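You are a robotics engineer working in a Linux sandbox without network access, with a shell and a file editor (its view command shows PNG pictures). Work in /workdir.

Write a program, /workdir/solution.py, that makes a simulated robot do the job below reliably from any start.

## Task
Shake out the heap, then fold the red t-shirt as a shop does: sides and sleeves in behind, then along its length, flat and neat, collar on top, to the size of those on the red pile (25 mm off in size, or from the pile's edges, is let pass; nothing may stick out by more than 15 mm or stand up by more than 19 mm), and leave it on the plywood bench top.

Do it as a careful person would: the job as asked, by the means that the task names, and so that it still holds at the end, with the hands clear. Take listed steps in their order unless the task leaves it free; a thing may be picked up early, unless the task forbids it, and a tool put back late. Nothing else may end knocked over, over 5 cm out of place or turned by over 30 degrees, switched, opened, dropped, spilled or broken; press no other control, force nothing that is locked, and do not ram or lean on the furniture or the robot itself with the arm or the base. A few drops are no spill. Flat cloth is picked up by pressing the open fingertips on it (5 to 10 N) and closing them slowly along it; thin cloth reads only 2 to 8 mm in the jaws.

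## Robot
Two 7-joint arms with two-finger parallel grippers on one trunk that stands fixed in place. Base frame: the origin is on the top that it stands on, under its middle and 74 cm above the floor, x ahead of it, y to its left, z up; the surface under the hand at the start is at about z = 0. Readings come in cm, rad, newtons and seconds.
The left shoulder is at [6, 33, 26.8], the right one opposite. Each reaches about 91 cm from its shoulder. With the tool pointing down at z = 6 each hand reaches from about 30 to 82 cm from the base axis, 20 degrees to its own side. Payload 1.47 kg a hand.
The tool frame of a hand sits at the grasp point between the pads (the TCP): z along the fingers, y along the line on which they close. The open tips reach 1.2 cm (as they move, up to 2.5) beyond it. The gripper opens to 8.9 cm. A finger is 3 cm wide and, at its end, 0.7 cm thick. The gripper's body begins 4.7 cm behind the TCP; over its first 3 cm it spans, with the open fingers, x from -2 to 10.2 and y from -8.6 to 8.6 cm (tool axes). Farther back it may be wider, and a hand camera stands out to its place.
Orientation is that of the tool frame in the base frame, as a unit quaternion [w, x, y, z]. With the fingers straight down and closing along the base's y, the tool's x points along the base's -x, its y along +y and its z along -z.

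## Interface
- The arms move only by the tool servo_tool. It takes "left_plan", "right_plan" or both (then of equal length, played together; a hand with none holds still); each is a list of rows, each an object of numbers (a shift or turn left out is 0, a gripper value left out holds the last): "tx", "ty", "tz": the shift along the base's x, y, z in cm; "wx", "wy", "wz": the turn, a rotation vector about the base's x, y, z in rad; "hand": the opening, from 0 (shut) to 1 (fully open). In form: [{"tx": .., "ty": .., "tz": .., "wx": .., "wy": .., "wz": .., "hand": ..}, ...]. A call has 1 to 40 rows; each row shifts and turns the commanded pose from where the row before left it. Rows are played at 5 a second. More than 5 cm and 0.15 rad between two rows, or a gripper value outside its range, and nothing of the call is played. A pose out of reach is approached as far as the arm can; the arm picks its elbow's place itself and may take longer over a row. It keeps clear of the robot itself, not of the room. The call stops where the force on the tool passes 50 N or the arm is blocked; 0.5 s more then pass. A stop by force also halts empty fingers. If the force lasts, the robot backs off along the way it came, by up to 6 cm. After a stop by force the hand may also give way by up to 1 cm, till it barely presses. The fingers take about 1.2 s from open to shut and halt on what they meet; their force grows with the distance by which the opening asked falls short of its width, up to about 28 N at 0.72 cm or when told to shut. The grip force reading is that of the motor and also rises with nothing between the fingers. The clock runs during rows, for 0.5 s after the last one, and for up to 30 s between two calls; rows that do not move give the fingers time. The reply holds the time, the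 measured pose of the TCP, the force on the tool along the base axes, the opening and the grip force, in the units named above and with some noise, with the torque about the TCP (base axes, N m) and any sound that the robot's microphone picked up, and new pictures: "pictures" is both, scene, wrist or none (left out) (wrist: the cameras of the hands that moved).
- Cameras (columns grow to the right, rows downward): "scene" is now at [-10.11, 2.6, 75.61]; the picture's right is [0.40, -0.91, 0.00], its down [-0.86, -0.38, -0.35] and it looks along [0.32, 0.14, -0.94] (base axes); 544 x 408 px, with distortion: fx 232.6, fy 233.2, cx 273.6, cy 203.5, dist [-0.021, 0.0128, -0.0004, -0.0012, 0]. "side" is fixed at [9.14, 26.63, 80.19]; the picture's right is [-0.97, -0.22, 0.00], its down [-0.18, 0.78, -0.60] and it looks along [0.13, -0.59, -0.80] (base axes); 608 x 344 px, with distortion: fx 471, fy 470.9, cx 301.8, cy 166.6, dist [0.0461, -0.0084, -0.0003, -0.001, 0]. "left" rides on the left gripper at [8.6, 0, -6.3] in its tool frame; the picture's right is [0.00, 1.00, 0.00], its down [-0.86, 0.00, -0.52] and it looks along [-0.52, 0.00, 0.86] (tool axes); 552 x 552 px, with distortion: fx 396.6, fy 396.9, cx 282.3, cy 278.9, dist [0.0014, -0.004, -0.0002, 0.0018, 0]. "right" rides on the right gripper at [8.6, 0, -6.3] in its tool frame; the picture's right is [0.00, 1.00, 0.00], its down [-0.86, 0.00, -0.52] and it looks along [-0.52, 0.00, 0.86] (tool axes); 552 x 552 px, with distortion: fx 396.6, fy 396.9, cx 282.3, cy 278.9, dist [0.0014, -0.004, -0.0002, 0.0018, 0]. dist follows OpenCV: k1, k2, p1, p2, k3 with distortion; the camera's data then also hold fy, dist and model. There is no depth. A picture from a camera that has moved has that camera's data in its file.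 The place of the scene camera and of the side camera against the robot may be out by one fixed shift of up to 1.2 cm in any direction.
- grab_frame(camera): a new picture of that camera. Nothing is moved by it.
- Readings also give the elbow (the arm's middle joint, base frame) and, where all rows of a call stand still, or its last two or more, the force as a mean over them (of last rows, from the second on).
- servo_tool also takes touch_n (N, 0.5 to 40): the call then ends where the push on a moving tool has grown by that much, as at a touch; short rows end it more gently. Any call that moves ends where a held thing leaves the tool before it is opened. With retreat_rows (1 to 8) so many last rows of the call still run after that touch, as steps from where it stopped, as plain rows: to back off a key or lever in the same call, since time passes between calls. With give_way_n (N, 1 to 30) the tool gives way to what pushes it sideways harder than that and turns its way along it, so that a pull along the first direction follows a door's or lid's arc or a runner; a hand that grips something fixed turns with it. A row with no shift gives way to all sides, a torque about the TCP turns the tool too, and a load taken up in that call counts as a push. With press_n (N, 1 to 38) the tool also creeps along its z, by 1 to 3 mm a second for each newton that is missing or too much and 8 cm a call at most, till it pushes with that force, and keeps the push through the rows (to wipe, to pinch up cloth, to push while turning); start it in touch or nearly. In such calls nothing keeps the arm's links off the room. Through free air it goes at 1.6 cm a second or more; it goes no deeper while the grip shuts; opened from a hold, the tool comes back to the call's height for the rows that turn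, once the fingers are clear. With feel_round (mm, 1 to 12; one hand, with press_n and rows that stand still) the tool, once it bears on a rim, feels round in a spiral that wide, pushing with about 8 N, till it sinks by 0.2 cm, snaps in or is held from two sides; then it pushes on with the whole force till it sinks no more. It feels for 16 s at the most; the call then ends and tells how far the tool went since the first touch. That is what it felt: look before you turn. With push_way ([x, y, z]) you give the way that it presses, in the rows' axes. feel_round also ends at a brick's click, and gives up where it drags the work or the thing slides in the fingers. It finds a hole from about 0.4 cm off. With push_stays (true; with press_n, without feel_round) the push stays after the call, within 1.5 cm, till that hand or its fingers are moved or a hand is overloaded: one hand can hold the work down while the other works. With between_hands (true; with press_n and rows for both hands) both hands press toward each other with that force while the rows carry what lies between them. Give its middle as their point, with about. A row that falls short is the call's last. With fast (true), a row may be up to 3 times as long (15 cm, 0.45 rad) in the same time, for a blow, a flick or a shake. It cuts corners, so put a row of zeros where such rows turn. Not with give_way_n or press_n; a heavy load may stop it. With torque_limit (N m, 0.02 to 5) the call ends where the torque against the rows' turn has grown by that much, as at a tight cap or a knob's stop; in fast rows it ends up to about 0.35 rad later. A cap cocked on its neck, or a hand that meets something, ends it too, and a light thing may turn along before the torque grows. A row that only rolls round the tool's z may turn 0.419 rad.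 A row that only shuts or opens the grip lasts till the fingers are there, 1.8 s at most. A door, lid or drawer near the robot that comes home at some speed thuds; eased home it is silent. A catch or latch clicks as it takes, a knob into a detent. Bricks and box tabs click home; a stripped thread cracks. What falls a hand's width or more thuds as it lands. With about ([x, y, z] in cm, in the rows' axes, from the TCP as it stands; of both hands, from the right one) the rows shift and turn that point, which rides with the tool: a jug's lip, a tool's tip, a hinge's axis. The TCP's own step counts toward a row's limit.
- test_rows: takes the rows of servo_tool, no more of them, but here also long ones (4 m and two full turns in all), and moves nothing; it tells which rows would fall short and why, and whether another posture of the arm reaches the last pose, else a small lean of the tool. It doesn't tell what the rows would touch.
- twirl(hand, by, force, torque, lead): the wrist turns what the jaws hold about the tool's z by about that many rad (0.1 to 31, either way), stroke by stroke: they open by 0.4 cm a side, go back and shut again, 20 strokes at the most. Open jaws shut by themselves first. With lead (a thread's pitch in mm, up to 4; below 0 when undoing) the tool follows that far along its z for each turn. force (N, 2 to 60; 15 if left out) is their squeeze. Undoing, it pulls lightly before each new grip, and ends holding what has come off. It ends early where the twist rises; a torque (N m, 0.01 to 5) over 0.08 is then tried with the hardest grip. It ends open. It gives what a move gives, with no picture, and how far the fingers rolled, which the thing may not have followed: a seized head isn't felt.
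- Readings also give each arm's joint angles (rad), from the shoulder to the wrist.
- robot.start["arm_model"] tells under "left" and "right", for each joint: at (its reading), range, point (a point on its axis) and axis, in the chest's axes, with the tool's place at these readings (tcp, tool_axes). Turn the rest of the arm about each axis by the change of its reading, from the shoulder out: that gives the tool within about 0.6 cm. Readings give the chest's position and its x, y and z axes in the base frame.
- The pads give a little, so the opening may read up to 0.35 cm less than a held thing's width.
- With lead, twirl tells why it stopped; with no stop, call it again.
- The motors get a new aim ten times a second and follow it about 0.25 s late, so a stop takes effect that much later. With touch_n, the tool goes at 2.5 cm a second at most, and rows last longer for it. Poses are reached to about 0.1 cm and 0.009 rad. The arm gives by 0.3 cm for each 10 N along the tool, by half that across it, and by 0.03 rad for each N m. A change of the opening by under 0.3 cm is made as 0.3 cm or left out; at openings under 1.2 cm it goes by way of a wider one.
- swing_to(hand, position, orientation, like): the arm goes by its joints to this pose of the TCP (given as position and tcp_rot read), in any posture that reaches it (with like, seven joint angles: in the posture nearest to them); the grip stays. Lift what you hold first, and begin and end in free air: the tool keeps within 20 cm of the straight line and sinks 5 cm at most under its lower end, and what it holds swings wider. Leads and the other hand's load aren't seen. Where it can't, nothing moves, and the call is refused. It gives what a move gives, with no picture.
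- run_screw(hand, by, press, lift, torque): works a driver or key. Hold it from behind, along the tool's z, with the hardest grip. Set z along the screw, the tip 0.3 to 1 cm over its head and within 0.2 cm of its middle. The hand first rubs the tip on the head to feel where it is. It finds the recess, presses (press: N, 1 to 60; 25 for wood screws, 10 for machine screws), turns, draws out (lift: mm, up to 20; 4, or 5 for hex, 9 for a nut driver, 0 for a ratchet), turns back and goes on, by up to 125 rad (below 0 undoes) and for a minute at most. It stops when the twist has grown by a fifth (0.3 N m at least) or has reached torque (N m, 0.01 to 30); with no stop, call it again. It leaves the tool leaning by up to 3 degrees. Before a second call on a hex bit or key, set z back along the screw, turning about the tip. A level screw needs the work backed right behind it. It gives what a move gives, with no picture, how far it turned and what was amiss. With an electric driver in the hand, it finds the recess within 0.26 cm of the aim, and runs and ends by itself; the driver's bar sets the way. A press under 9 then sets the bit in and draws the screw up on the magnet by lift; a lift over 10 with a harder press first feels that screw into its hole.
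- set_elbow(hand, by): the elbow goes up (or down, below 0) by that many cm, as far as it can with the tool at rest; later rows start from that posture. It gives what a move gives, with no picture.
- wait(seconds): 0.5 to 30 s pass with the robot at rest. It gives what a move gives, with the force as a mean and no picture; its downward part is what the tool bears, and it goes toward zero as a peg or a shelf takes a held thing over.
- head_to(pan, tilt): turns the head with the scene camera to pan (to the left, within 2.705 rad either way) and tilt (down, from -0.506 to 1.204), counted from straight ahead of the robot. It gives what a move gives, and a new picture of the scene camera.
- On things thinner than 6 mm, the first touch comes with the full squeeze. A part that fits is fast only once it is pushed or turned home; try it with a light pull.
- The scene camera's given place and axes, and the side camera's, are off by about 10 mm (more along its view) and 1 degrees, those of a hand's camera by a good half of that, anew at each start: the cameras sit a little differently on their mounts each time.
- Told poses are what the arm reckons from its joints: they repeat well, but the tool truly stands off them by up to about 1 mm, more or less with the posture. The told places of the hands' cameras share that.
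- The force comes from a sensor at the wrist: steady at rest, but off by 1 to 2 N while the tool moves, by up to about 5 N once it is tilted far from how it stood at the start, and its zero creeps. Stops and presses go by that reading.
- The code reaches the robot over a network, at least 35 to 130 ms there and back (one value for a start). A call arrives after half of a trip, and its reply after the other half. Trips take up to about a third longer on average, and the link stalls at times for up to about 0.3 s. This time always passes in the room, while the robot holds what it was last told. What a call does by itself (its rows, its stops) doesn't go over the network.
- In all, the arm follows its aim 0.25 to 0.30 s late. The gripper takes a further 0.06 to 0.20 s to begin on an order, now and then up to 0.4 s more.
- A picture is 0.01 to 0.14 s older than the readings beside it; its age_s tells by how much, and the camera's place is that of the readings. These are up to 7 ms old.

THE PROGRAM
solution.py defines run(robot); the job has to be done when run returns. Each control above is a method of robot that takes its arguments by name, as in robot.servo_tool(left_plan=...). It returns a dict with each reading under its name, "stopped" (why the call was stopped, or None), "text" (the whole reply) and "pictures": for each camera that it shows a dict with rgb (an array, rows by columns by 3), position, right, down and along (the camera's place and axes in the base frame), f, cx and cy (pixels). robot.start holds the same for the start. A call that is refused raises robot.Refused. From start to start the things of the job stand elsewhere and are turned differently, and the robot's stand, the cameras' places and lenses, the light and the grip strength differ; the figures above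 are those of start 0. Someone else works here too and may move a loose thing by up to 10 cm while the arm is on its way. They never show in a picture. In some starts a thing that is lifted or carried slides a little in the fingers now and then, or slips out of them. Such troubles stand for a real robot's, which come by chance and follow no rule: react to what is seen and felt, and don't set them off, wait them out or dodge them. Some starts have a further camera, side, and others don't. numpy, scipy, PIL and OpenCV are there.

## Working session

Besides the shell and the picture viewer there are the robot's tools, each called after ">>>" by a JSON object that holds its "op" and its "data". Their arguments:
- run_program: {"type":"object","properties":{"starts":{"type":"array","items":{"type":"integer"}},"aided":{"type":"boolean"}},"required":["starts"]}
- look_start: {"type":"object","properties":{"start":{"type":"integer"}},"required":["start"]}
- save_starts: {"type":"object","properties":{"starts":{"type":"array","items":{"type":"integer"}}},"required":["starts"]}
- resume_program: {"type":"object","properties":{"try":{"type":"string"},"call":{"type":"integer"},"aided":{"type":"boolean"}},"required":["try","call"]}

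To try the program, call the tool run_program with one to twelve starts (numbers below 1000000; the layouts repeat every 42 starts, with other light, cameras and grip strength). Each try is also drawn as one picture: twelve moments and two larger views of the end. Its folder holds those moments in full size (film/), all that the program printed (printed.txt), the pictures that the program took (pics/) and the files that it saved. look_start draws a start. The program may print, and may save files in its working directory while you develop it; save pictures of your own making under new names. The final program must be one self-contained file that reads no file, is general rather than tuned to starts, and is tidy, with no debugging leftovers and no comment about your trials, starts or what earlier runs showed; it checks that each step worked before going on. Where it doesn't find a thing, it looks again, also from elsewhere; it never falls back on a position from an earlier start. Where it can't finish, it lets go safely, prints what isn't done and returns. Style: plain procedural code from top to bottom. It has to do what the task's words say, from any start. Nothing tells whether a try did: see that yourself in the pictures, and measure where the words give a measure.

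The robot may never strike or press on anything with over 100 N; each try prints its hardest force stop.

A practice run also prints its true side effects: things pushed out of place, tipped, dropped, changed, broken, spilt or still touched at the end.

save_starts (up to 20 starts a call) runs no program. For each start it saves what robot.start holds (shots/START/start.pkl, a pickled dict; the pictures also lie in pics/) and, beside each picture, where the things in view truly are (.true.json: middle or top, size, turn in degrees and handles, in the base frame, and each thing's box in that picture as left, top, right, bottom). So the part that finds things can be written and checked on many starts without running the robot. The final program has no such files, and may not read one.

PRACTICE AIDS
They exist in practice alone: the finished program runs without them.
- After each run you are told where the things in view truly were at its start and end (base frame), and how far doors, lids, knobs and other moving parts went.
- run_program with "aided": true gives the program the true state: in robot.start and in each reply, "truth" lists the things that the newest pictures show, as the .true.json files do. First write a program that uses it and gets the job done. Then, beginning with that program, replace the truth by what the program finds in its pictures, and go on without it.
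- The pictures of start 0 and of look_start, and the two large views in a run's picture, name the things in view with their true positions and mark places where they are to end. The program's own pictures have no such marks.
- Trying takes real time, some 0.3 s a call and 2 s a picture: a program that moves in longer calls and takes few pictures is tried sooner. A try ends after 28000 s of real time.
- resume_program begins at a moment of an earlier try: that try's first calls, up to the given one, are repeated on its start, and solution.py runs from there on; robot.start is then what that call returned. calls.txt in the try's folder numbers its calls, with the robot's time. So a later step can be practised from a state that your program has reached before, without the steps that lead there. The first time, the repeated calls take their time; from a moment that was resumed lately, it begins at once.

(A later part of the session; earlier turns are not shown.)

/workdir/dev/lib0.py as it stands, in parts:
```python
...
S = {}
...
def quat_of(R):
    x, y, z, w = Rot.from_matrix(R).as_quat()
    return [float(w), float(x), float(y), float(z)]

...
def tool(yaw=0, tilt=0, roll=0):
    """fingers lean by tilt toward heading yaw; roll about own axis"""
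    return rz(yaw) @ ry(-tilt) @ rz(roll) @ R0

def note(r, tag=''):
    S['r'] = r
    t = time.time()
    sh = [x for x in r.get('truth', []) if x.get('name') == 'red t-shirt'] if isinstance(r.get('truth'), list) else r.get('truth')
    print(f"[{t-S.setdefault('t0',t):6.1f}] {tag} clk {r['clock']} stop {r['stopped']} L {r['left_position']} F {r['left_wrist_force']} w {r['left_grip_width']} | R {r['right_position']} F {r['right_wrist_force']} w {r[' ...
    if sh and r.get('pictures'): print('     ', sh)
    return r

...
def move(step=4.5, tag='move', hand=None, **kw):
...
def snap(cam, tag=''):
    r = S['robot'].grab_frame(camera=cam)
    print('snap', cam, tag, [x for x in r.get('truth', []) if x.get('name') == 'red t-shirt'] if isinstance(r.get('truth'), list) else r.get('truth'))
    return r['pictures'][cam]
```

View /workdir/runs/005_start1/film.png

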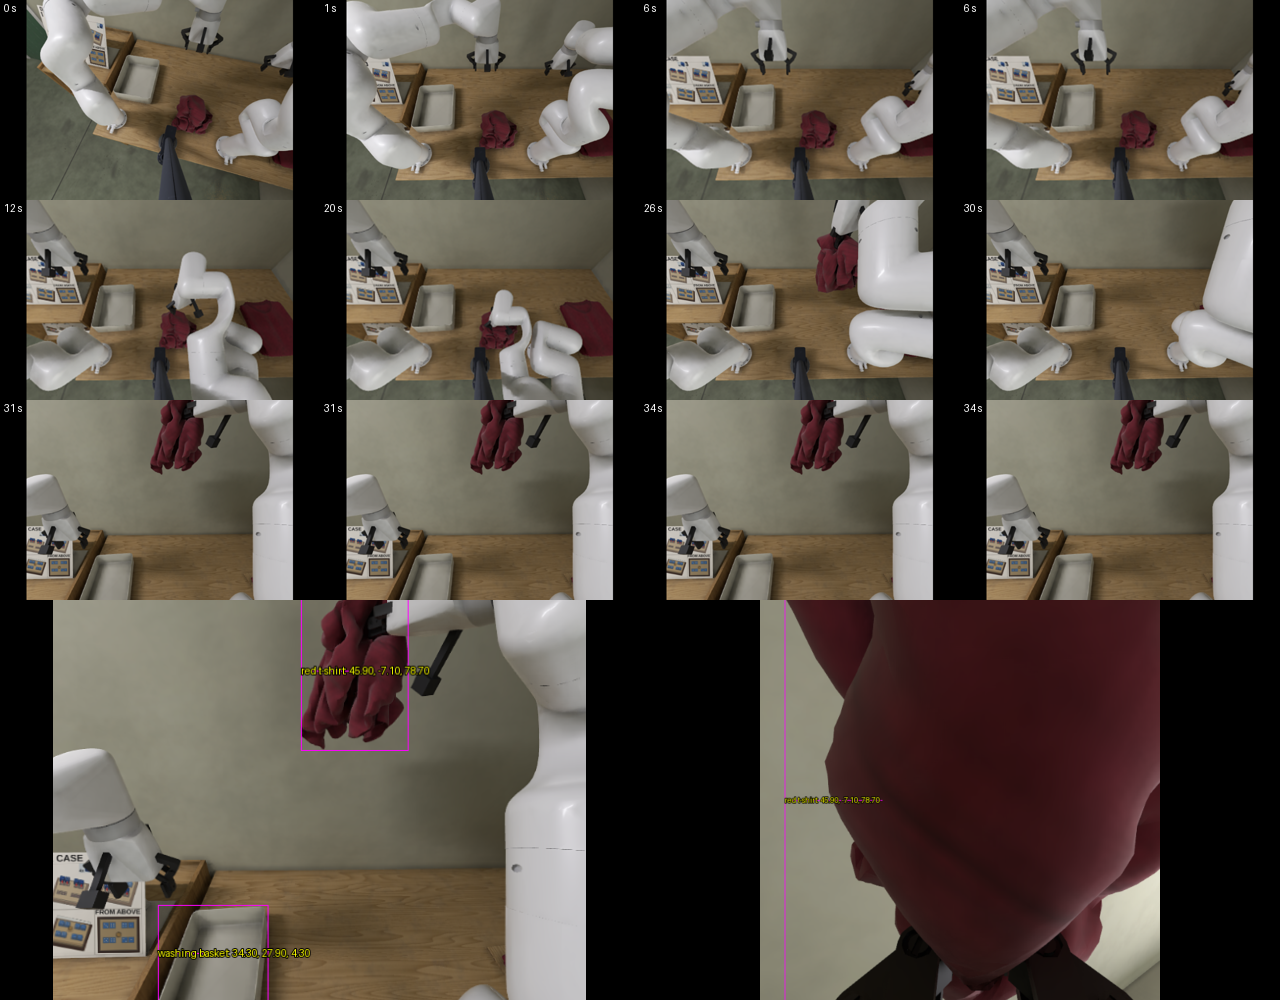

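```bash
cd /workdir; cat > dev/mont.py <<'E'
import sys, cv2, numpy as np
out=sys.argv[1]; cols=int(sys.argv[2]); scale=float(sys.argv[3]); fs=sys.argv[4:]
ims=[]
for f in fs:
    im=cv2.imread(f); im=cv2.resize(im,None,fx=scale,fy=scale,interpolation=cv2.INTER_AREA if scale<1 else cv2.INTER_CUBIC)
    cv2.putText(im,f.split('/')[-1][:-4],(3,14),0,0.5,(0,255,255),1); ims.append(im)
h=max(i.shape[0] for i in ims); w=max(i.shape[1] for i in ims)
rows=(len(ims)+cols-1)//cols
o=np.zeros((rows*h,cols*w,3),np.uint8)
for k,im in enumerate(ims):
    y=k//cols*h;x=k%cols*w;o[y:y+im.shape[0],x:x+im.shape[1]]=im
cv2.imwrite(out,o)
E
python3 dev/mont.py dev/t.png 2 1 runs/005_start1/pics/00{2_right,3_right,6_right,2_left}.png
```

```text
(no output)
```

View /workdir/dev/t.png

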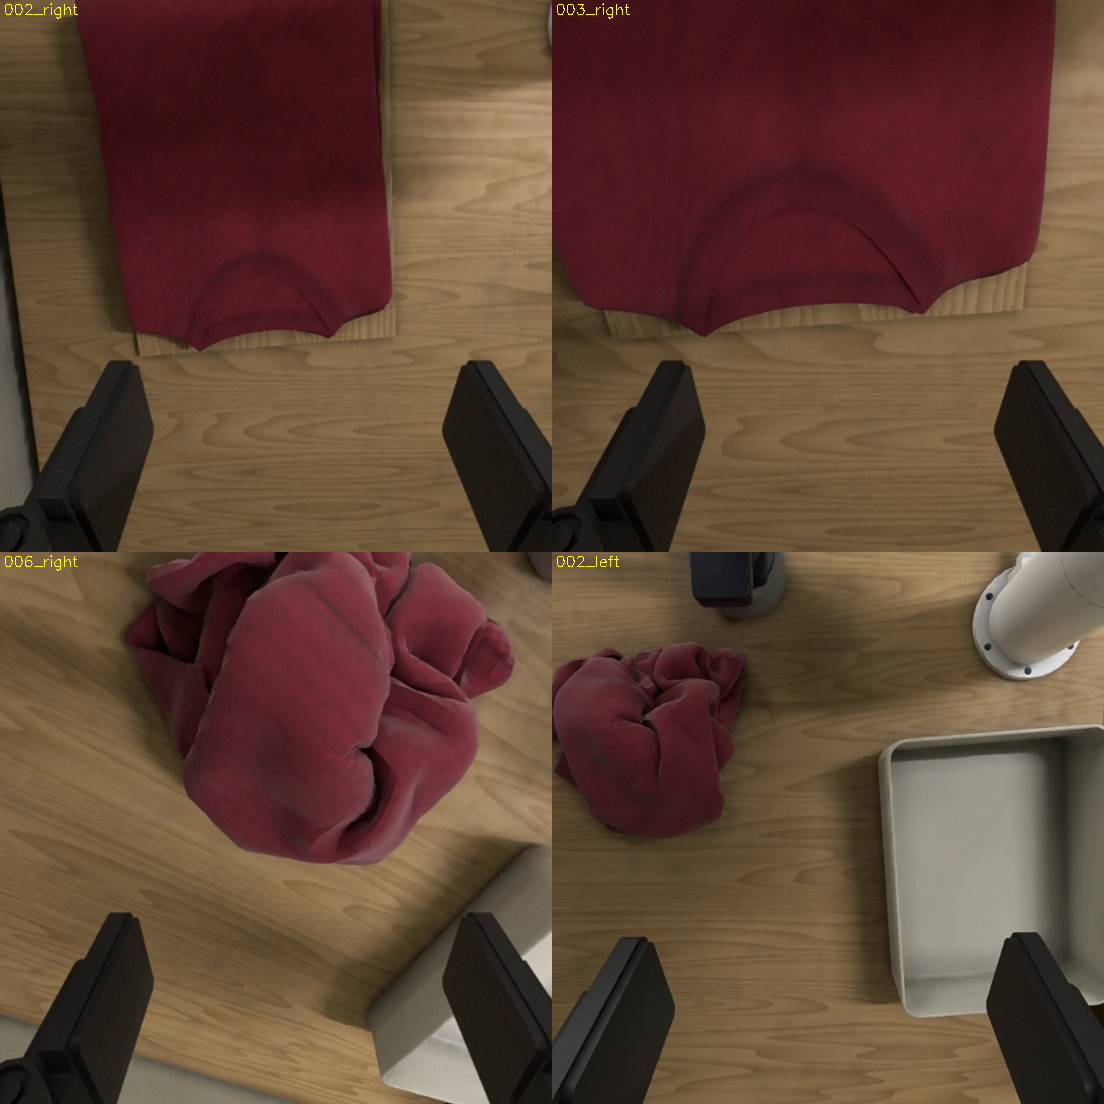

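```bash
which gcc g++ cc clang tcc rustc go as ld make; pip list 2>/dev/null | head -50; lscpu | head -20; df -h /workdir | tail -1
```

```text
/dev/vda        252G  1.6G   80G   2% /which: no gcc in (/usr/local/sbin:/usr/local/bin:/usr/sbin:/usr/bin:/sbin:/bin)
which: no g++ in (/usr/local/sbin:/usr/local/bin:/usr/sbin:/usr/bin:/sbin:/bin)
which: no cc in (/usr/local/sbin:/usr/local/bin:/usr/sbin:/usr/bin:/sbin:/bin)
which: no clang in (/usr/local/sbin:/usr/local/bin:/usr/sbin:/usr/bin:/sbin:/bin)
which: no tcc in (/usr/local/sbin:/usr/local/bin:/usr/sbin:/usr/bin:/sbin:/bin)
which: no rustc in (/usr/local/sbin:/usr/local/bin:/usr/sbin:/usr/bin:/sbin:/bin)
which: no go in (/usr/local/sbin:/usr/local/bin:/usr/sbin:/usr/bin:/sbin:/bin)
which: no as in (/usr/local/sbin:/usr/local/bin:/usr/sbin:/usr/bin:/sbin:/bin)
which: no ld in (/usr/local/sbin:/usr/local/bin:/usr/sbin:/usr/bin:/sbin:/bin)
which: no make in (/usr/local/sbin:/usr/local/bin:/usr/sbin:/usr/bin:/sbin:/bin)
bash: lscpu: command not found
```

```bash
cd /workdir; python3 -c "import mujoco; print(mujoco.__version__)"; cat > dev/col.py <<'E'
import pickle, numpy as np, cv2
H=np.zeros((300,300))
for i in range(42):
    s=pickle.load(open(f'shots/{i}/start.pkl','rb'))
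    for c,p in s['pictures'].items():
        im=cv2.GaussianBlur(p['rgb'].astype(np.float32),(0,0),1.0)+2
        a=np.log(im[...,0]/im[...,1]); b=np.log(im[...,2]/im[...,1])
        ok=im.max(2)>20
        h,_,_=np.histogram2d(b[ok],a[ok],bins=300,range=[[-1.5,1.5],[-0.5,2.5]])
        H+=h
v=np.log1p(H);v=(v/v.max()*255).astype(np.uint8)[::-1]
v=cv2.applyColorMap(cv2.resize(v,(900,900),interpolation=cv2.INTER_NEAREST),cv2.COLORMAP_JET)
for t in np.arange(-0.5,2.5,0.5):
    x=int((t+0.5)*300);cv2.line(v,(x,0),(x,900),(255,255,255));cv2.putText(v,'%.1f'%t,(x+2,890),0,0.5,(255,255,255))
for t in np.arange(-1.5,1.5,0.5):
    y=int(900-(t+1.5)*300);cv2.line(v,(0,y),(900,y),(255,255,255));cv2.putText(v,'%.1f'%t,(2,y-2),0,0.5,(255,255,255))
cv2.imwrite('dev/t.png',v)
E
python3 dev/col.py
```

```text
3.10.0
```

View /workdir/dev/t.png

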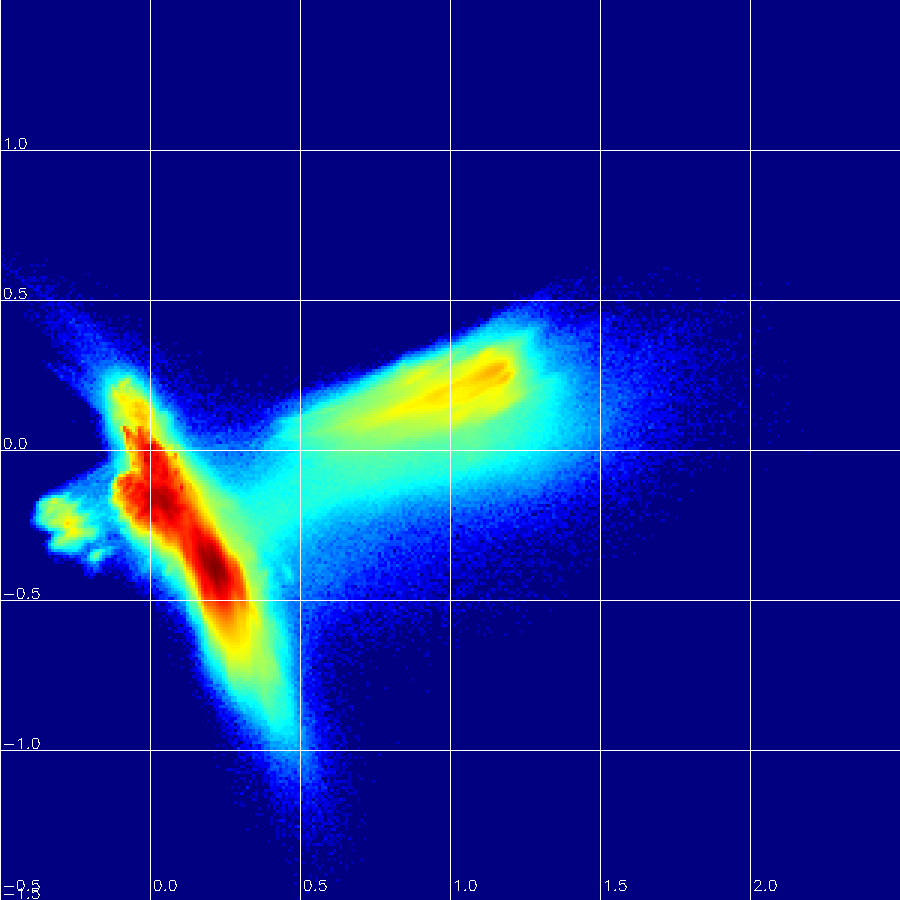

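```bash
cd /workdir; cat > dev/lib1.py <<'E'

def rodr(axis, a):
    x, y, z = axis
    K = np.array([[0, -z, y], [z, 0, -x], [-y, x, 0]])
    return np.eye(3) + np.sin(a) * K + (1 - np.cos(a)) * K @ K

def fk(h, q):
    m = S['model'][h]
    R, t = np.eye(3), np.array([0, 0, 26.8])
    pts, axes = [], []
    for k in range(7):
        p, a = np.array(m['point'][k]), np.array(m['axis'][k])
        a = a / np.linalg.norm(a)
        pts.append(R @ p + t); axes.append(R @ a)
        Q = rodr(a, q[k] - m['at'][k])
        t = t + R @ (p - Q @ p); R = R @ Q
    return R @ np.array(m['tcp']) + t, R @ np.array(m['tool_axes']).T, np.array(pts), np.array(axes)

def ik(h, p, R, q0=None):
    m = S['model'][h]
    lim = np.array(m['range'])
    sgn = m['axis'][0][2]
    if q0 is None:
        d = np.array(p) - 24.65 * R[:, 2] - np.array(m['point'][0])
        az = np.arctan2(d[1], d[0])
        q0 = np.array([sgn * az, 0, 0, 1.6, 0, 1.0, 0])
        Ra = fk(h, q0)[1]
        Q = Ra.T @ R
        q0[6] = -sgn * np.arctan2(Q[1, 0] - Q[0, 1], Q[0, 0] + Q[1, 1]) * -1
    q = np.array(q0, float)
    for it in range(80):
        pp, RR, pts, axes = fk(h, q)
        e = np.r_[np.array(p) - pp, 30 * Rot.from_matrix(R @ RR.T).as_rotvec()]
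        if np.linalg.norm(e) < 0.03 and it > 12: break
        J = np.r_[np.cross(axes, pp - pts).T, 30 * axes.T]
        Ji = J.T @ np.linalg.inv(J @ J.T + 4 * np.eye(6))
        pull = np.zeros(7); pull[2] = -0.3 * q[2] if it < 40 else 0
        dq = Ji @ e + (np.eye(7) - np.linalg.pinv(J) @ J) @ pull
        q = np.clip(q + dq * min(1, 0.4 / (np.abs(dq).max() + 1e-9)), lim[:, 0] + 0.03, lim[:, 1] - 0.03)
    return q, float(np.linalg.norm(e))

def swing(h, p, R, tag='swing'):
    q, err = ik(h, p, R)
    r = S['robot'].swing_to(hand=h, position=[float(v) for v in p], orientation=quat_of(R), like=[float(v) for v in q])
    note(r, tag)
    print('      want', q.round(2), round(err, 2), 'got', r[h + '_joint angles'])
    return r
E
cat > dev/t1.py <<'E'
exec(open('dev/lib0.py').read()); exec(open('dev/lib1.py').read())
s=pickle.load(open('shots/1/start.pkl','rb')); S['model']=s['arm_model']
np.set_printoptions(suppress=True,precision=2)
print(fk('right',[-0.342, -1.494, 1.408, 2.78, 1.396, 1.559, 2.634])[0])
for h,sg in (('right',1),('left',-1)):
  for p,R in [((40,-20,45),tool(0,31,180)),((22,-10,12),tool(50,0,180)),((22,-10,12),tool(0,0,180)),((22,-10,12),tool(100,0,180)),((38,-12,90),tool(35,85,180)),((38,-12,95),tool(35,85,180)),((38,-12,80),tool(35,60,180)),((38,-12,70),tool(35,45,180)),((38,-12,60),tool(35,10,180)),((20,-45,0),tool(0,0,180)),((25,-33,0),tool(0,0,180))]:
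    p=np.array(p)*[1,sg,1]; M=np.diag([1,sg,1]); R=M@R@M
    t=time.time(); q,e=ik(h,p,R); print(h,p,q,round(e,2),fk(h,q)[2][3],round(time.time()-t,3))
E
python3 dev/t1.py
```

```text
[ 21.96 -10.     6.07]
right [ 40 -20  45] [ 0.51 -0.72  0.01  2.21 -0.27  1.18  0.55] 0.0 [ -7.43 -40.43  52.31] 0.005
right [ 22 -10  12] [ 0.96 -0.5   0.    2.85  0.    0.8   0.09] 0.0 [  0.57 -40.83  55.  ] 0.004
right [ 22 -10  12] [ 0.96 -0.5   0.    2.85  0.    0.8   0.96] 0.0 [  0.56 -40.83  55.  ] 0.004
right [ 22 -10  12] [ 0.96 -0.5   0.    2.85  0.    0.8  -0.78] 0.0 [  0.57 -40.83  55.  ] 0.004
right [ 38 -12  90] [ 0.55 -0.41  0.    1.24  0.08  0.83 -0.06] 0.0 [  0.03 -36.6   55.74] 0.004
right [ 38 -12  95] [ 0.54 -0.14  0.    0.71  0.07  1.09 -0.04] 0.0 [  7.01 -32.39  56.55] 0.004
right [ 38 -12  80] [ 0.55 -0.37 -0.    1.15  0.05  1.31 -0.04] 0.0 [  1.26 -35.92  56.04] 0.004
right [ 38 -12  70] [ 0.56 -0.43 -0.    1.37  0.04  1.42 -0.04] 0.0 [ -0.41 -37.03  55.59] 0.004
right [ 38 -12  60] [ 0.58 -0.05 -0.    0.99  0.01  2.04 -0.03] 0.0 [  9.06 -31.02  56.35] 0.004
right [ 20 -45   0] [-0.71 -0.38  0.    3.13  0.    0.27 -0.71] 8.2 [  1.38 -29.06  55.94] 0.023
right [ 25 -33   0] [ 0.   -0.34  0.    3.13  0.    0.25  0.  ] 6.64 [  1.29 -33.01  56.2 ] 0.024
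left [40 20 45] [ 0.51 -0.72  0.01  2.21 -0.27  1.18  0.55] 0.0 [-7.45 40.43 52.3 ] 0.005
left [22 10 12] [ 0.96 -0.5  -0.    2.85  0.    0.8   0.09] 0.0 [ 0.55 40.83 55.  ] 0.004
left [22 10 12] [ 0.96 -0.5   0.    2.85  0.    0.8   0.96] 0.0 [ 0.55 40.83 55.  ] 0.005
left [22 10 12] [ 0.96 -0.5  -0.    2.85  0.    0.8  -0.78] 0.0 [ 0.55 40.83 55.  ] 0.004
left [38 12 90] [ 0.55 -0.41  0.    1.24  0.08  0.83 -0.06] 0.0 [ 0.02 36.6  55.74] 0.004
left [38 12 95] [ 0.54 -0.14  0.    0.71  0.07  1.09 -0.04] 0.0 [ 6.96 32.41 56.55] 0.004
left [38 12 80] [ 0.55 -0.37 -0.    1.15  0.05  1.31 -0.04] 0.0 [ 1.24 35.93 56.04] 0.004
left [38 12 70] [ 0.56 -0.44 -0.    1.37  0.04  1.42 -0.04] 0.0 [-0.43 37.03 55.58] 0.004
left [38 12 60] [ 0.58 -0.06 -0.    0.99  0.01  2.03 -0.03] 0.0 [ 9.02 31.03 56.35] 0.004
left [20 45  0] [-0.71 -0.38  0.    3.13  0.    0.27 -0.71] 8.21 [ 1.38 29.04 55.94] 0.023
left [25 33  0] [-0.   -0.34  0.    3.13  0.    0.25 -0.  ] 6.65 [ 1.28 33.   56.19] 0.024
```

```bash
cd /workdir; cat > dev/e2.py <<'E'
def shirt(r):
    return [x for x in r['truth'] if x['name'] == 'red t-shirt'][0]

def run(robot):
    S['robot'] = robot; S['model'] = robot.start['arm_model']
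    note(robot.start)
    sh = shirt(robot.start)
    bench = [x for x in robot.start['truth'] if x['name'].startswith('plywood')][0]['top']
    swing('left', (40, 30, 50), tool(0, 31, 180))
    swing('right', (40, -30, 50), tool(0, 31, 180))
    c = np.array(sh['centre'])
    az = np.degrees(np.arctan2(c[1] + 33, c[0] - 6))
    move(right=((c[0], c[1], sh['top_z'] + 8), tool(az, 0, 180)), hand=0.55, pictures='wrist')
    move(right=((c[0], c[1], sh['top_z'] - 2.0), None), step=3)
    note(robot.servo_tool(right_plan=[{'hand': 0}]), 'shut')
    move(right=((36, -16, 50), tool(30, 10, 180)), left=((22, 30, 35), tool(-65, 90, 180)), step=12, fast=True)
    move(right=((38, -12, 92), tool(35, 85, 180)), step=10, fast=True, pictures='scene')
    rows = []
    for k in range(3):
        rows += [dict(tz=-15), {}, dict(tz=15), {}]
    note(robot.servo_tool(right_plan=rows, fast=True), 'shake')
    note(robot.head_to(pan=-0.2, tilt=0.5), 'head')
    snap('left'); snap('side')
E
cat dev/lib0.py dev/lib1.py dev/e2.py > solution.py
```

```text
(no output)
```

>>> {"op": "run_program", "data": {"starts": [1,2,3,16], "aided": true}}

```text
start 1: the program ran to its end; ended at 26 s after 11 calls; force stops 0; side effects: stage tee is still touched; picture: runs/006_start1/film.png
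truly, at the start (base frame, cm): plywood bench top top [34.0, -27.0, 0.0], turned -90.0 degrees; red t-shirt middle [18.7, -10.4, 4.6], its own corners (two of the hem, then the upper outer ends) [[8.8, -6.1, 0.2], [12.0, -8.0, 0.2], [9.0, -14.3, 3.0], [9.1, -13.0, 0.4]], the middle of its top edge [24.5, -12.5, 7.9], 13% lying open; folded red t-shirt middle [21.9, -69.8, 3.7], turned -84.0 degrees; folded red t-shirt middle [23.3, -68.7, 1.7], turned -87.0 degrees; shirt board middle [22.5, -69.4, 0.4], turned -85.0 degrees; washing basket middle [34.3, 27.9, 4.3], turned -176.0 degrees
truly, at the end (base frame, cm): plywood bench top top [34.0, -27.0, 0.0], turned -90.0 degrees; red t-shirt middle [42.9, -8.7, 69.9], its own corners (two of the hem, then the upper outer ends) [[40.7, -12.2, 48.2], [42.3, -10.4, 36.6], [49.2, -12.5, 49.3], [39.3, -10.5, 78.0]], the middle of its top edge [43.2, -11.7, 81.8], 8% lying open; washing basket middle [34.3, 27.9, 4.3], turned -176.0 degrees
 [0.2, -0.2, -0.3] w 8.88 | R [18.67, -10.44, 22.04] F [0.1, 0.0, 0.2] w 4.87
      [{'name': 'red t-shirt', 'centre': [18.7, -10.4, 4.6], 'corners': [[10.6, -19.9, 0.5], [23.2, -22.1, 1.0], [27.4, -1.8, 6.8], [9.1, -0.2, 1.5]], 'top_z': 14.1, 'own_corners': [[8.8, -6.1, 0.2], [12.0, -8.0, 0.2], [9.0, -14.3, 3.0], [9.1, -13.0, 0.4]], 'lies_open': 0.13, 'neck': [24.5, -12.5, 7.9]}]
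[  27.1] move clk 11.0 stop None L [40.02, 29.95, 49.96] F [0.1, -0.1, -0.1] w 8.88 | R [18.79, -10.39, 12.21] F [-0.1, -0.1, 0.2] w 4.87
[ 104.0] shut clk 13.6 stop None L [40.02, 29.95, 49.96] F [0.1, -0.2, -0.2] w 8.88 | R [18.8, -10.39, 12.22] F [0.3, 0.0, 0.4] w 0.48
[ 176.8] move clk 16.6 stop None L [21.96, 29.94, 35.03] F [-0.1, 0.0, -0.2] w 8.88 | R [35.98, -15.99, 49.93] F [-0.2, -0.4, -1.5] w 0.45
[ 219.2] move clk 19.2 stop None L [21.97, 29.95, 35.01] F [-0.3, 0.0, -0.2] w 8.88 | R [37.9, -11.97, 92.07] F [-0.9, -1.7, -1.0] w 0.45
      [{'name': 'red t-shirt', 'centre': [43.6, -8.0, 70.2], 'corners': [[33.4, -5.3, 50.0], [43.9, -17.6, 64.0], [54.8, -7.9, 50.2], [42.0, 4.1, 46.7]], 'top_z': 95.4, 'own_corners': [[42.7, -12.8, 48.5], [43.4, -9.9, 37.2], [51.3, -9.6, 49.9], [39.4, -10.1, 78.2]], 'lies_open': 0.09, 'neck': [43.4, -11.5, 81.9]}]
[ 298.3] shake clk 24.0 stop None L [21.97, 29.96, 35.01] F [-0.1, -0.1, -0.5] w 8.88 | R [37.99, -11.92, 91.96] F [-1.0, -1.7, -1.0] w 0.45
[ 320.0] head clk 25.5 stop None L [21.97, 29.96, 35.01] F [-0.3, 0.1, -0.2] w 8.88 | R [37.97, -11.92, 91.98] F [-0.9, -1.7, -1.2] w 0.45
      [{'name': 'red t-shirt', 'centre': [42.8, -8.7, 69.9], 'corners': [[32.5, -5.3, 48.4], [41.3, -18.5, 64.1], [52.9, -8.6, 50.9], [38.6, 3.3, 46.0]], 'top_z': 95.4, 'own_corners': [[40.6, -12.2, 48.2], [42.2, -10.4, 36.6], [49.1, -12.6, 49.3], [39.3, -10.5, 78.0]], 'lies_open': 0.08, 'neck': [43.2, -11.7, 81.8]}]
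snap left  [{'name': 'red t-shirt', 'centre': [42.9, -8.7, 69.9], 'corners': [[32.5, -5.3, 48.4], [41.3, -18.5, 64.1], [52.7, -11.0, 49.5], [38.6, 3.3, 46.0]], 'top_z': 95.4, 'own_corners': [[40.7, -12.2, 48.2], [42.3, -10.4, 36.6], [49.1, -12.6, 49.3], [39.3, -10.5, 78.0]], 'lies_open': 0.08, 'neck': [43.2, -11.7, 81.8]}]
snap side  [{'name': 'red t-shirt', 'centre': [42.9, -8.7, 69.9], 'corners': [[32.4, -5.3, 48.4], [41.3, -18.5, 64.1], [52.7, -11.0, 49.5], [38.5, 3.3, 46.0]], 'top_z': 95.4, 'own_corners': [[40.7, -12.2, 48.2], [42.3, -10.4, 36.6], [49.2, -12.5, 49.3], [39.3, -10.5, 78.0]], 'lies_open': 0.08, 'neck': [43.2, -11.7, 81.8]}]

start 2: the program ran to its end; ended at 26 s after 11 calls; force stops 0; side effects: stage tee is still touched; picture: runs/006_start2/film.png
truly, at the start (base frame, cm): plywood bench top top [34.0, -27.0, 0.0], turned -90.0 degrees; red t-shirt middle [19.4, -11.6, 4.6], its own corners (two of the hem, then the upper outer ends) [[29.2, -15.9, 0.2], [26.0, -14.0, 0.2], [29.0, -7.7, 3.0], [28.9, -9.0, 0.4]], the middle of its top edge [13.5, -9.5, 7.9], 12% lying open; washing basket middle [33.4, 15.3, 4.3], turned 176.0 degrees; folded red t-shirt middle [16.5, -68.6, 3.7], turned -83.0 degrees; folded red t-shirt middle [18.0, -67.3, 1.7], turned -86.0 degrees; shirt board middle [17.2, -68.1, 0.4], turned -84.0 degrees
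truly, at the end (base frame, cm): plywood bench top top [34.0, -27.0, 0.0], turned -90.0 degrees; red t-shirt middle [41.0, -9.8, 64.5], its own corners (two of the hem, then the upper outer ends) [[48.2, -9.5, 42.0], [36.2, -8.8, 28.6], [46.2, -3.2, 46.2], [43.7, -16.3, 77.7]], the middle of its top edge [45.1, -6.5, 79.5], 8% lying open; washing basket middle [33.4, 15.3, 4.3], turned 176.0 degrees
.99, 29.99, 50.02] F [1.4, -0.3, -0.2] w 8.88 | R [19.34, -11.61, 22.1] F [-0.1, -0.2, 0.1] w 4.87
      [{'name': 'red t-shirt', 'centre': [19.4, -11.6, 4.6], 'corners': [[10.7, -20.2, 6.8], [28.9, -21.8, 1.5], [27.4, -2.1, 0.5], [14.8, 0.1, 1.0]], 'top_z': 14.1, 'own_corners': [[29.2, -15.9, 0.2], [26.0, -14.0, 0.2], [29.0, -7.7, 3.0], [28.9, -9.0, 0.4]], 'lies_open': 0.12, 'neck': [13.5, -9.5, 7.9]}]
[  26.5] move clk 11.2 stop None L [39.99, 29.99, 50.02] F [1.7, 0.0, 0.0] w 8.88 | R [19.42, -11.64, 12.1] F [-0.2, 0.1, 0.2] w 4.87
[  89.1] shut clk 13.8 stop None L [39.99, 29.99, 50.01] F [1.3, -0.3, 0.0] w 8.88 | R [19.41, -11.62, 12.12] F [-0.4, 0.2, 0.5] w 0.48
[ 167.3] move clk 16.8 stop None L [21.95, 30.0, 35.11] F [4.5, 1.1, -0.8] w 8.88 | R [36.08, -16.07, 49.98] F [0.2, 0.2, -0.6] w 0.43
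[ 207.5] move clk 19.4 stop None L [21.97, 30.02, 35.09] F [4.6, 1.6, -1.0] w 8.88 | R [37.9, -11.97, 92.04] F [-0.9, 0.4, -0.4] w 0.43
      [{'name': 'red t-shirt', 'centre': [41.7, -9.4, 64.7], 'corners': [[30.8, -16.5, 34.9], [45.8, -16.2, 81.1], [50.1, -2.5, 74.2], [38.8, 0.2, 42.3]], 'top_z': 96.2, 'own_corners': [[50.9, -8.9, 42.8], [38.0, -7.9, 29.0], [48.1, -3.4, 46.6], [46.1, -16.1, 78.5]], 'lies_open': 0.08, 'neck': [45.8, -6.7, 79.8]}]
[ 274.4] shake clk 24.5 stop None L [21.97, 30.02, 35.08] F [5.0, 1.1, -1.0] w 8.88 | R [37.94, -11.95, 91.95] F [-0.9, 0.1, -0.8] w 0.43
[ 295.8] head clk 26.0 stop None L [21.97, 30.03, 35.08] F [4.8, 1.3, -1.1] w 8.88 | R [37.94, -11.95, 91.95] F [-0.9, 0.1, -0.8] w 0.43
      [{'name': 'red t-shirt', 'centre': [41.0, -9.8, 64.5], 'corners': [[33.3, -19.7, 34.7], [38.9, -21.0, 37.6], [48.8, -2.1, 73.8], [35.2, -1.1, 41.0]], 'top_z': 95.7, 'own_corners': [[48.2, -9.5, 42.0], [36.3, -8.8, 28.6], [46.2, -3.2, 46.2], [43.7, -16.3, 77.8]], 'lies_open': 0.08, 'neck': [45.1, -6.5, 79.5]}]
snap left  [{'name': 'red t-shirt', 'centre': [41.0, -9.8, 64.5], 'corners': [[33.3, -19.7, 34.7], [38.9, -21.0, 37.6], [48.8, -2.1, 73.8], [35.2, -1.1, 41.0]], 'top_z': 95.7, 'own_corners': [[48.2, -9.5, 42.0], [36.3, -8.8, 28.6], [46.2, -3.2, 46.2], [43.6, -16.3, 77.7]], 'lies_open': 0.08, 'neck': [45.1, -6.5, 79.5]}]
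snap side  [{'name': 'red t-shirt', 'centre': [41.0, -9.8, 64.5], 'corners': [[33.3, -19.7, 34.7], [38.9, -21.0, 37.6], [48.8, -2.1, 73.8], [35.1, -1.1, 41.0]], 'top_z': 95.7, 'own_corners': [[48.2, -9.5, 42.0], [36.2, -8.8, 28.6], [46.2, -3.2, 46.2], [43.6, -16.3, 77.7]], 'lies_open': 0.08, 'neck': [45.1, -6.5, 79.5]}]

start 3: the program ran to its end; ended at 26 s after 11 calls; force stops 0; side effects: stage tee is still touched; picture: runs/006_start3/film.png
truly, at the start (base frame, cm): plywood bench top top [34.0, -27.0, 0.0], turned -90.0 degrees; red t-shirt middle [18.4, -9.5, 4.1], its own corners (two of the hem, then the upper outer ends) [[8.9, -10.8, 0.9], [19.2, -7.3, 0.1], [9.8, -20.2, 0.8], [10.9, -3.1, 0.1]], the middle of its top edge [29.0, -12.9, 0.4], 12% lying open; washing basket middle [37.3, 26.1, 4.3], turned 173.0 degrees; folded red t-shirt middle [22.4, -69.9, 3.7], turned -86.0 degrees; folded red t-shirt middle [23.9, -69.0, 1.7], turned -89.0 degrees; shirt board middle [23.0, -69.5, 0.4], turned -87.0 degrees
truly, at the end (base frame, cm): plywood bench top top [34.0, -27.0, 0.0], turned -90.0 degrees; red t-shirt middle [41.8, -9.4, 72.2], its own corners (two of the hem, then the upper outer ends) [[36.1, -4.8, 63.2], [39.9, -8.8, 59.2], [42.0, -13.1, 49.9], [39.0, -2.3, 57.4]], the middle of its top edge [48.7, -16.2, 61.8], 9% lying open; washing basket middle [37.3, 26.1, 4.3], turned 173.0 degrees
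 [40.05, 29.99, 50.0] F [-0.3, 0.2, 0.0] w 8.88 | R [18.34, -9.51, 21.1] F [0.0, 0.1, 0.0] w 4.88
      [{'name': 'red t-shirt', 'centre': [18.4, -9.5, 4.1], 'corners': [[8.4, -3.1, 0.8], [10.9, -22.4, 0.9], [28.7, -16.5, 0.9], [24.9, -1.0, 5.8]], 'top_z': 13.1, 'own_corners': [[8.9, -10.8, 0.9], [19.2, -7.3, 0.1], [9.8, -20.2, 0.8], [10.9, -3.1, 0.1]], 'lies_open': 0.12, 'neck': [29.0, -12.9, 0.4]}]
[  25.7] move clk 11.5 stop None L [40.05, 29.99, 50.0] F [0.1, -0.1, 0.3] w 8.88 | R [18.43, -9.51, 11.1] F [0.2, -0.3, 0.4] w 4.88
[  80.1] shut clk 14.1 stop None L [40.05, 29.99, 50.0] F [-0.3, 0.2, 0.4] w 8.88 | R [18.42, -9.49, 11.13] F [0.0, 0.0, 0.4] w 0.48
[ 160.0] move clk 17.0 stop None L [21.97, 29.94, 35.08] F [0.4, -0.2, 3.2] w 8.88 | R [36.12, -16.07, 49.93] F [0.2, 0.1, -1.2] w 0.44
[ 202.4] move clk 19.6 stop None L [21.97, 29.97, 35.07] F [0.6, -0.3, 3.2] w 8.88 | R [37.95, -11.85, 92.08] F [-0.3, 0.5, -1.2] w 0.44
      [{'name': 'red t-shirt', 'centre': [42.0, -9.1, 72.3], 'corners': [[32.5, -11.2, 69.1], [48.6, -18.1, 61.3], [53.9, -5.3, 63.7], [32.7, -0.5, 69.3]], 'top_z': 93.6, 'own_corners': [[36.2, -4.3, 63.5], [41.1, -7.2, 60.2], [41.9, -13.1, 50.0], [40.0, -1.4, 57.7]], 'lies_open': 0.09, 'neck': [49.7, -15.4, 62.0]}]
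[ 269.1] shake clk 24.5 stop None L [21.97, 29.98, 35.07] F [0.5, -0.4, 3.0] w 8.88 | R [37.97, -11.85, 92.02] F [-1.0, 0.5, -1.5] w 0.44
[ 288.0] head clk 26.1 stop None L [21.97, 29.98, 35.07] F [0.5, -0.4, 3.1] w 8.88 | R [37.94, -11.87, 92.05] F [-0.4, 0.4, -1.5] w 0.44
      [{'name': 'red t-shirt', 'centre': [41.8, -9.4, 72.2], 'corners': [[32.3, -11.7, 69.0], [48.1, -19.1, 61.3], [54.0, -7.4, 63.5], [31.9, -1.2, 69.4]], 'top_z': 93.6, 'own_corners': [[36.1, -4.8, 63.3], [40.0, -8.8, 59.2], [42.1, -13.1, 49.9], [39.0, -2.3, 57.4]], 'lies_open': 0.09, 'neck': [48.8, -16.2, 61.8]}]
snap left  [{'name': 'red t-shirt', 'centre': [41.8, -9.4, 72.2], 'corners': [[32.2, -11.7, 69.0], [48.1, -19.1, 61.3], [54.0, -7.4, 63.5], [31.9, -1.3, 69.4]], 'top_z': 93.6, 'own_corners': [[36.1, -4.8, 63.2], [39.9, -8.8, 59.2], [42.0, -13.1, 49.9], [39.0, -2.3, 57.4]], 'lies_open': 0.09, 'neck': [48.8, -16.2, 61.8]}]
snap side  [{'name': 'red t-shirt', 'centre': [41.8, -9.4, 72.2], 'corners': [[31.9, -11.0, 68.1], [48.1, -19.1, 61.3], [54.5, -8.6, 63.8], [31.9, -1.3, 69.4]], 'top_z': 93.6, 'own_corners': [[36.1, -4.8, 63.2], [39.9, -8.8, 59.2], [42.0, -13.1, 49.9], [39.0, -2.3, 57.4]], 'lies_open': 0.09, 'neck': [48.7, -16.2, 61.8]}]

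start 16: the program ran to its end; ended at 24 s after 11 calls; force stops 0; side effects: stage tee is still touched; picture: runs/006_start16/film.png
truly, at the start (base frame, cm): plywood bench top top [21.0, -8.0, 0.0], turned 90.0 degrees; red t-shirt middle [36.6, -25.5, 4.1], its own corners (two of the hem, then the upper outer ends) [[46.1, -24.2, 0.9], [35.8, -27.7, 0.1], [45.2, -14.8, 0.8], [44.1, -31.9, 0.1]], the middle of its top edge [26.0, -22.1, 0.4], 12% lying open; washing basket middle [27.7, -56.4, 4.3], turned 6.0 degrees; folded red t-shirt middle [37.4, 34.2, 3.7], turned 94.0 degrees
truly, at the end (base frame, cm): plywood bench top top [21.0, -8.0, 0.0], turned 90.0 degrees; red t-shirt middle [41.3, -10.3, 72.4], its own corners (two of the hem, then the upper outer ends) [[50.1, -7.6, 68.1], [43.4, -5.4, 59.1], [34.9, -10.4, 47.9], [46.6, -15.8, 60.0]], the middle of its top edge [43.5, -10.4, 58.7], 9% lying open; folded red t-shirt middle [37.4, 34.2, 3.7], turned 94.0 degrees
e': [36.6, -25.5, 4.1], 'corners': [[46.6, -31.9, 0.8], [44.1, -12.6, 0.9], [26.3, -18.5, 0.9], [30.1, -34.0, 5.8]], 'top_z': 13.1, 'own_corners': [[46.1, -24.2, 0.9], [35.8, -27.7, 0.1], [45.2, -14.8, 0.8], [44.1, -31.9, 0.1]], 'lies_open': 0.12, 'neck': [26.0, -22.1, 0.4]}]
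[  25.4] move clk 10.6 stop None L [40.01, 29.99, 50.02] F [-0.2, 0.0, 0.1] w 8.88 | R [36.6, -25.54, 11.17] F [0.3, 0.0, 0.3] w 4.88
[  74.7] shut clk 12.6 stop None L [40.01, 29.99, 50.02] F [-0.1, 0.0, 0.3] w 8.88 | R [36.59, -25.55, 11.17] F [0.0, -0.1, 0.5] w 0.52
[ 125.9] move clk 14.5 stop stopped in row 3 (left hand): the arm was blocked (upper arm on something outside); the commanded pose is now the measured one L [39.57, 30.0, 48.43] F [-0.3, -0.2, -0.1] w 8.88 | R [36.58, -24.6, 15.11] F [0.2, -0.1, 0.0] w 0.52
[ 189.7] move clk 17.3 stop None L [39.55, 30.0, 48.43] F [-0.3, -0.2, -0.3] w 8.88 | R [38.0, -11.92, 91.96] F [0.0, 0.2, -1.8] w 0.48
      [{'name': 'red t-shirt', 'centre': [41.9, -9.5, 72.4], 'corners': [[52.1, -1.7, 73.3], [39.5, 3.1, 67.6], [31.8, -11.8, 59.7], [42.0, -19.5, 61.7]], 'top_z': 95.4, 'own_corners': [[51.9, -6.5, 68.9], [44.0, -4.1, 59.2], [35.5, -8.4, 47.9], [48.4, -13.5, 60.2]], 'lies_open': 0.08, 'neck': [43.7, -9.3, 58.6]}]
[ 266.0] shake clk 22.2 stop None L [39.56, 30.02, 48.42] F [-0.3, -0.1, -0.2] w 8.88 | R [38.0, -11.96, 91.99] F [-0.2, 0.2, -1.6] w 0.48
[ 291.5] head clk 23.8 stop None L [39.55, 30.02, 48.42] F [-0.3, -0.1, 0.0] w 8.88 | R [37.98, -11.96, 92.0] F [-0.2, 0.1, -1.6] w 0.48
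      [{'name': 'red t-shirt', 'centre': [41.3, -10.3, 72.4], 'corners': [[50.9, -2.5, 72.5], [39.9, 2.0, 67.2], [31.1, -11.6, 60.0], [39.1, -20.2, 61.9]], 'top_z': 95.5, 'own_corners': [[50.0, -7.6, 68.1], [43.4, -5.4, 59.1], [34.9, -10.4, 47.9], [46.6, -15.8, 60.0]], 'lies_open': 0.09, 'neck': [43.5, -10.3, 58.7]}]
snap left  [{'name': 'red t-shirt', 'centre': [41.3, -10.3, 72.4], 'corners': [[50.9, -2.5, 72.5], [40.0, 2.0, 67.2], [31.1, -11.6, 60.0], [39.1, -20.2, 61.9]], 'top_z': 95.5, 'own_corners': [[50.0, -7.6, 68.1], [43.4, -5.4, 59.1], [34.9, -10.4, 47.9], [46.6, -15.8, 60.0]], 'lies_open': 0.09, 'neck': [43.5, -10.4, 58.7]}]
snap side  [{'name': 'red t-shirt', 'centre': [41.3, -10.3, 72.4], 'corners': [[50.9, -2.5, 72.5], [40.0, 2.0, 67.2], [31.1, -11.6, 60.0], [39.1, -20.2, 61.9]], 'top_z': 95.5, 'own_corners': [[50.1, -7.6, 68.1], [43.4, -5.4, 59.1], [34.9, -10.4, 47.9], [46.6, -15.8, 60.0]], 'lies_open': 0.09, 'neck': [43.5, -10.4, 58.7]}]
```

```bash
cd /workdir; ls runs
```

```text
004_start11
005_start1
006_start1
006_start16
006_start2
006_start3
```

```bash
cd /workdir; ls runs/006_start1/pics | tr '\n' ' '; grep -h -A1 swing runs/006_start16/printed.txt runs/006_start1/printed.txt | cut -c1-170; python3 dev/mont.py dev/t.png 4 0.75 $(for s in 1 2 3 16; do ls runs/006_start$s/pics/*scene.png | tail -1; done) $(for s in 1 2 3 16; do ls runs/006_start$s/pics/*left.png | tail -1; done) $(for s in 1 2 3 16; do ls runs/006_start$s/pics/*side.png | tail -1; done)
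```

```text
000_left.json 000_left.png 000_right.json 000_right.png 000_scene.json 000_scene.png 000_side.json 000_side.png 004_right.json 004_right.png 009_scene.json 009_scene.png 011_scene.json 011_scene.png 012_left.json 012_left.png 013_side.json 013_side.png [   3.7] swing clk 3.7 stop None L [39.99, 30.02, 50.03] F [-0.1, -0.1, 0.1] w 8.88 | R [40.45, -49.37, 32.7] F [0.1, -0.1, 0.1] w 8.88
      want [ 0.13 -0.76  0.    2.09 -0.07  1.27  0.13] 0.0 got [0.122, -0.761, 0.005, 2.091, -0.063, 1.276, 0.133]
[   7.3] swing clk 7.2 stop None L [40.01, 29.99, 50.02] F [-0.1, -0.3, 0.1] w 8.88 | R [40.0, -29.97, 50.03] F [0.1, 0.0, 0.0] w 8.88
      want [ 0.13 -0.76  0.    2.09 -0.07  1.27  0.13] 0.0 got [0.115, -0.763, 0.009, 2.093, -0.061, 1.274, 0.126]
--
[   5.0] swing clk 3.5 stop None L [40.0, 29.98, 49.96] F [0.3, 0.0, 0.0] w 8.88 | R [46.3, -44.35, 23.15] F [0.1, 0.1, 0.0] w 8.88
      want [ 0.13 -0.76  0.    2.09 -0.07  1.27  0.13] 0.0 got [0.117, -0.761, 0.009, 2.093, -0.065, 1.276, 0.129]
[  10.0] swing clk 7.2 stop None L [40.02, 29.94, 49.96] F [0.1, -0.1, -0.3] w 8.88 | R [39.96, -29.99, 49.97] F [-0.2, 0.0, -0.5] w 8.88
      want [ 0.13 -0.76  0.    2.09 -0.07  1.27  0.13] 0.0 got [0.117, -0.764, 0.009, 2.096, -0.061, 1.274, 0.129]
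```

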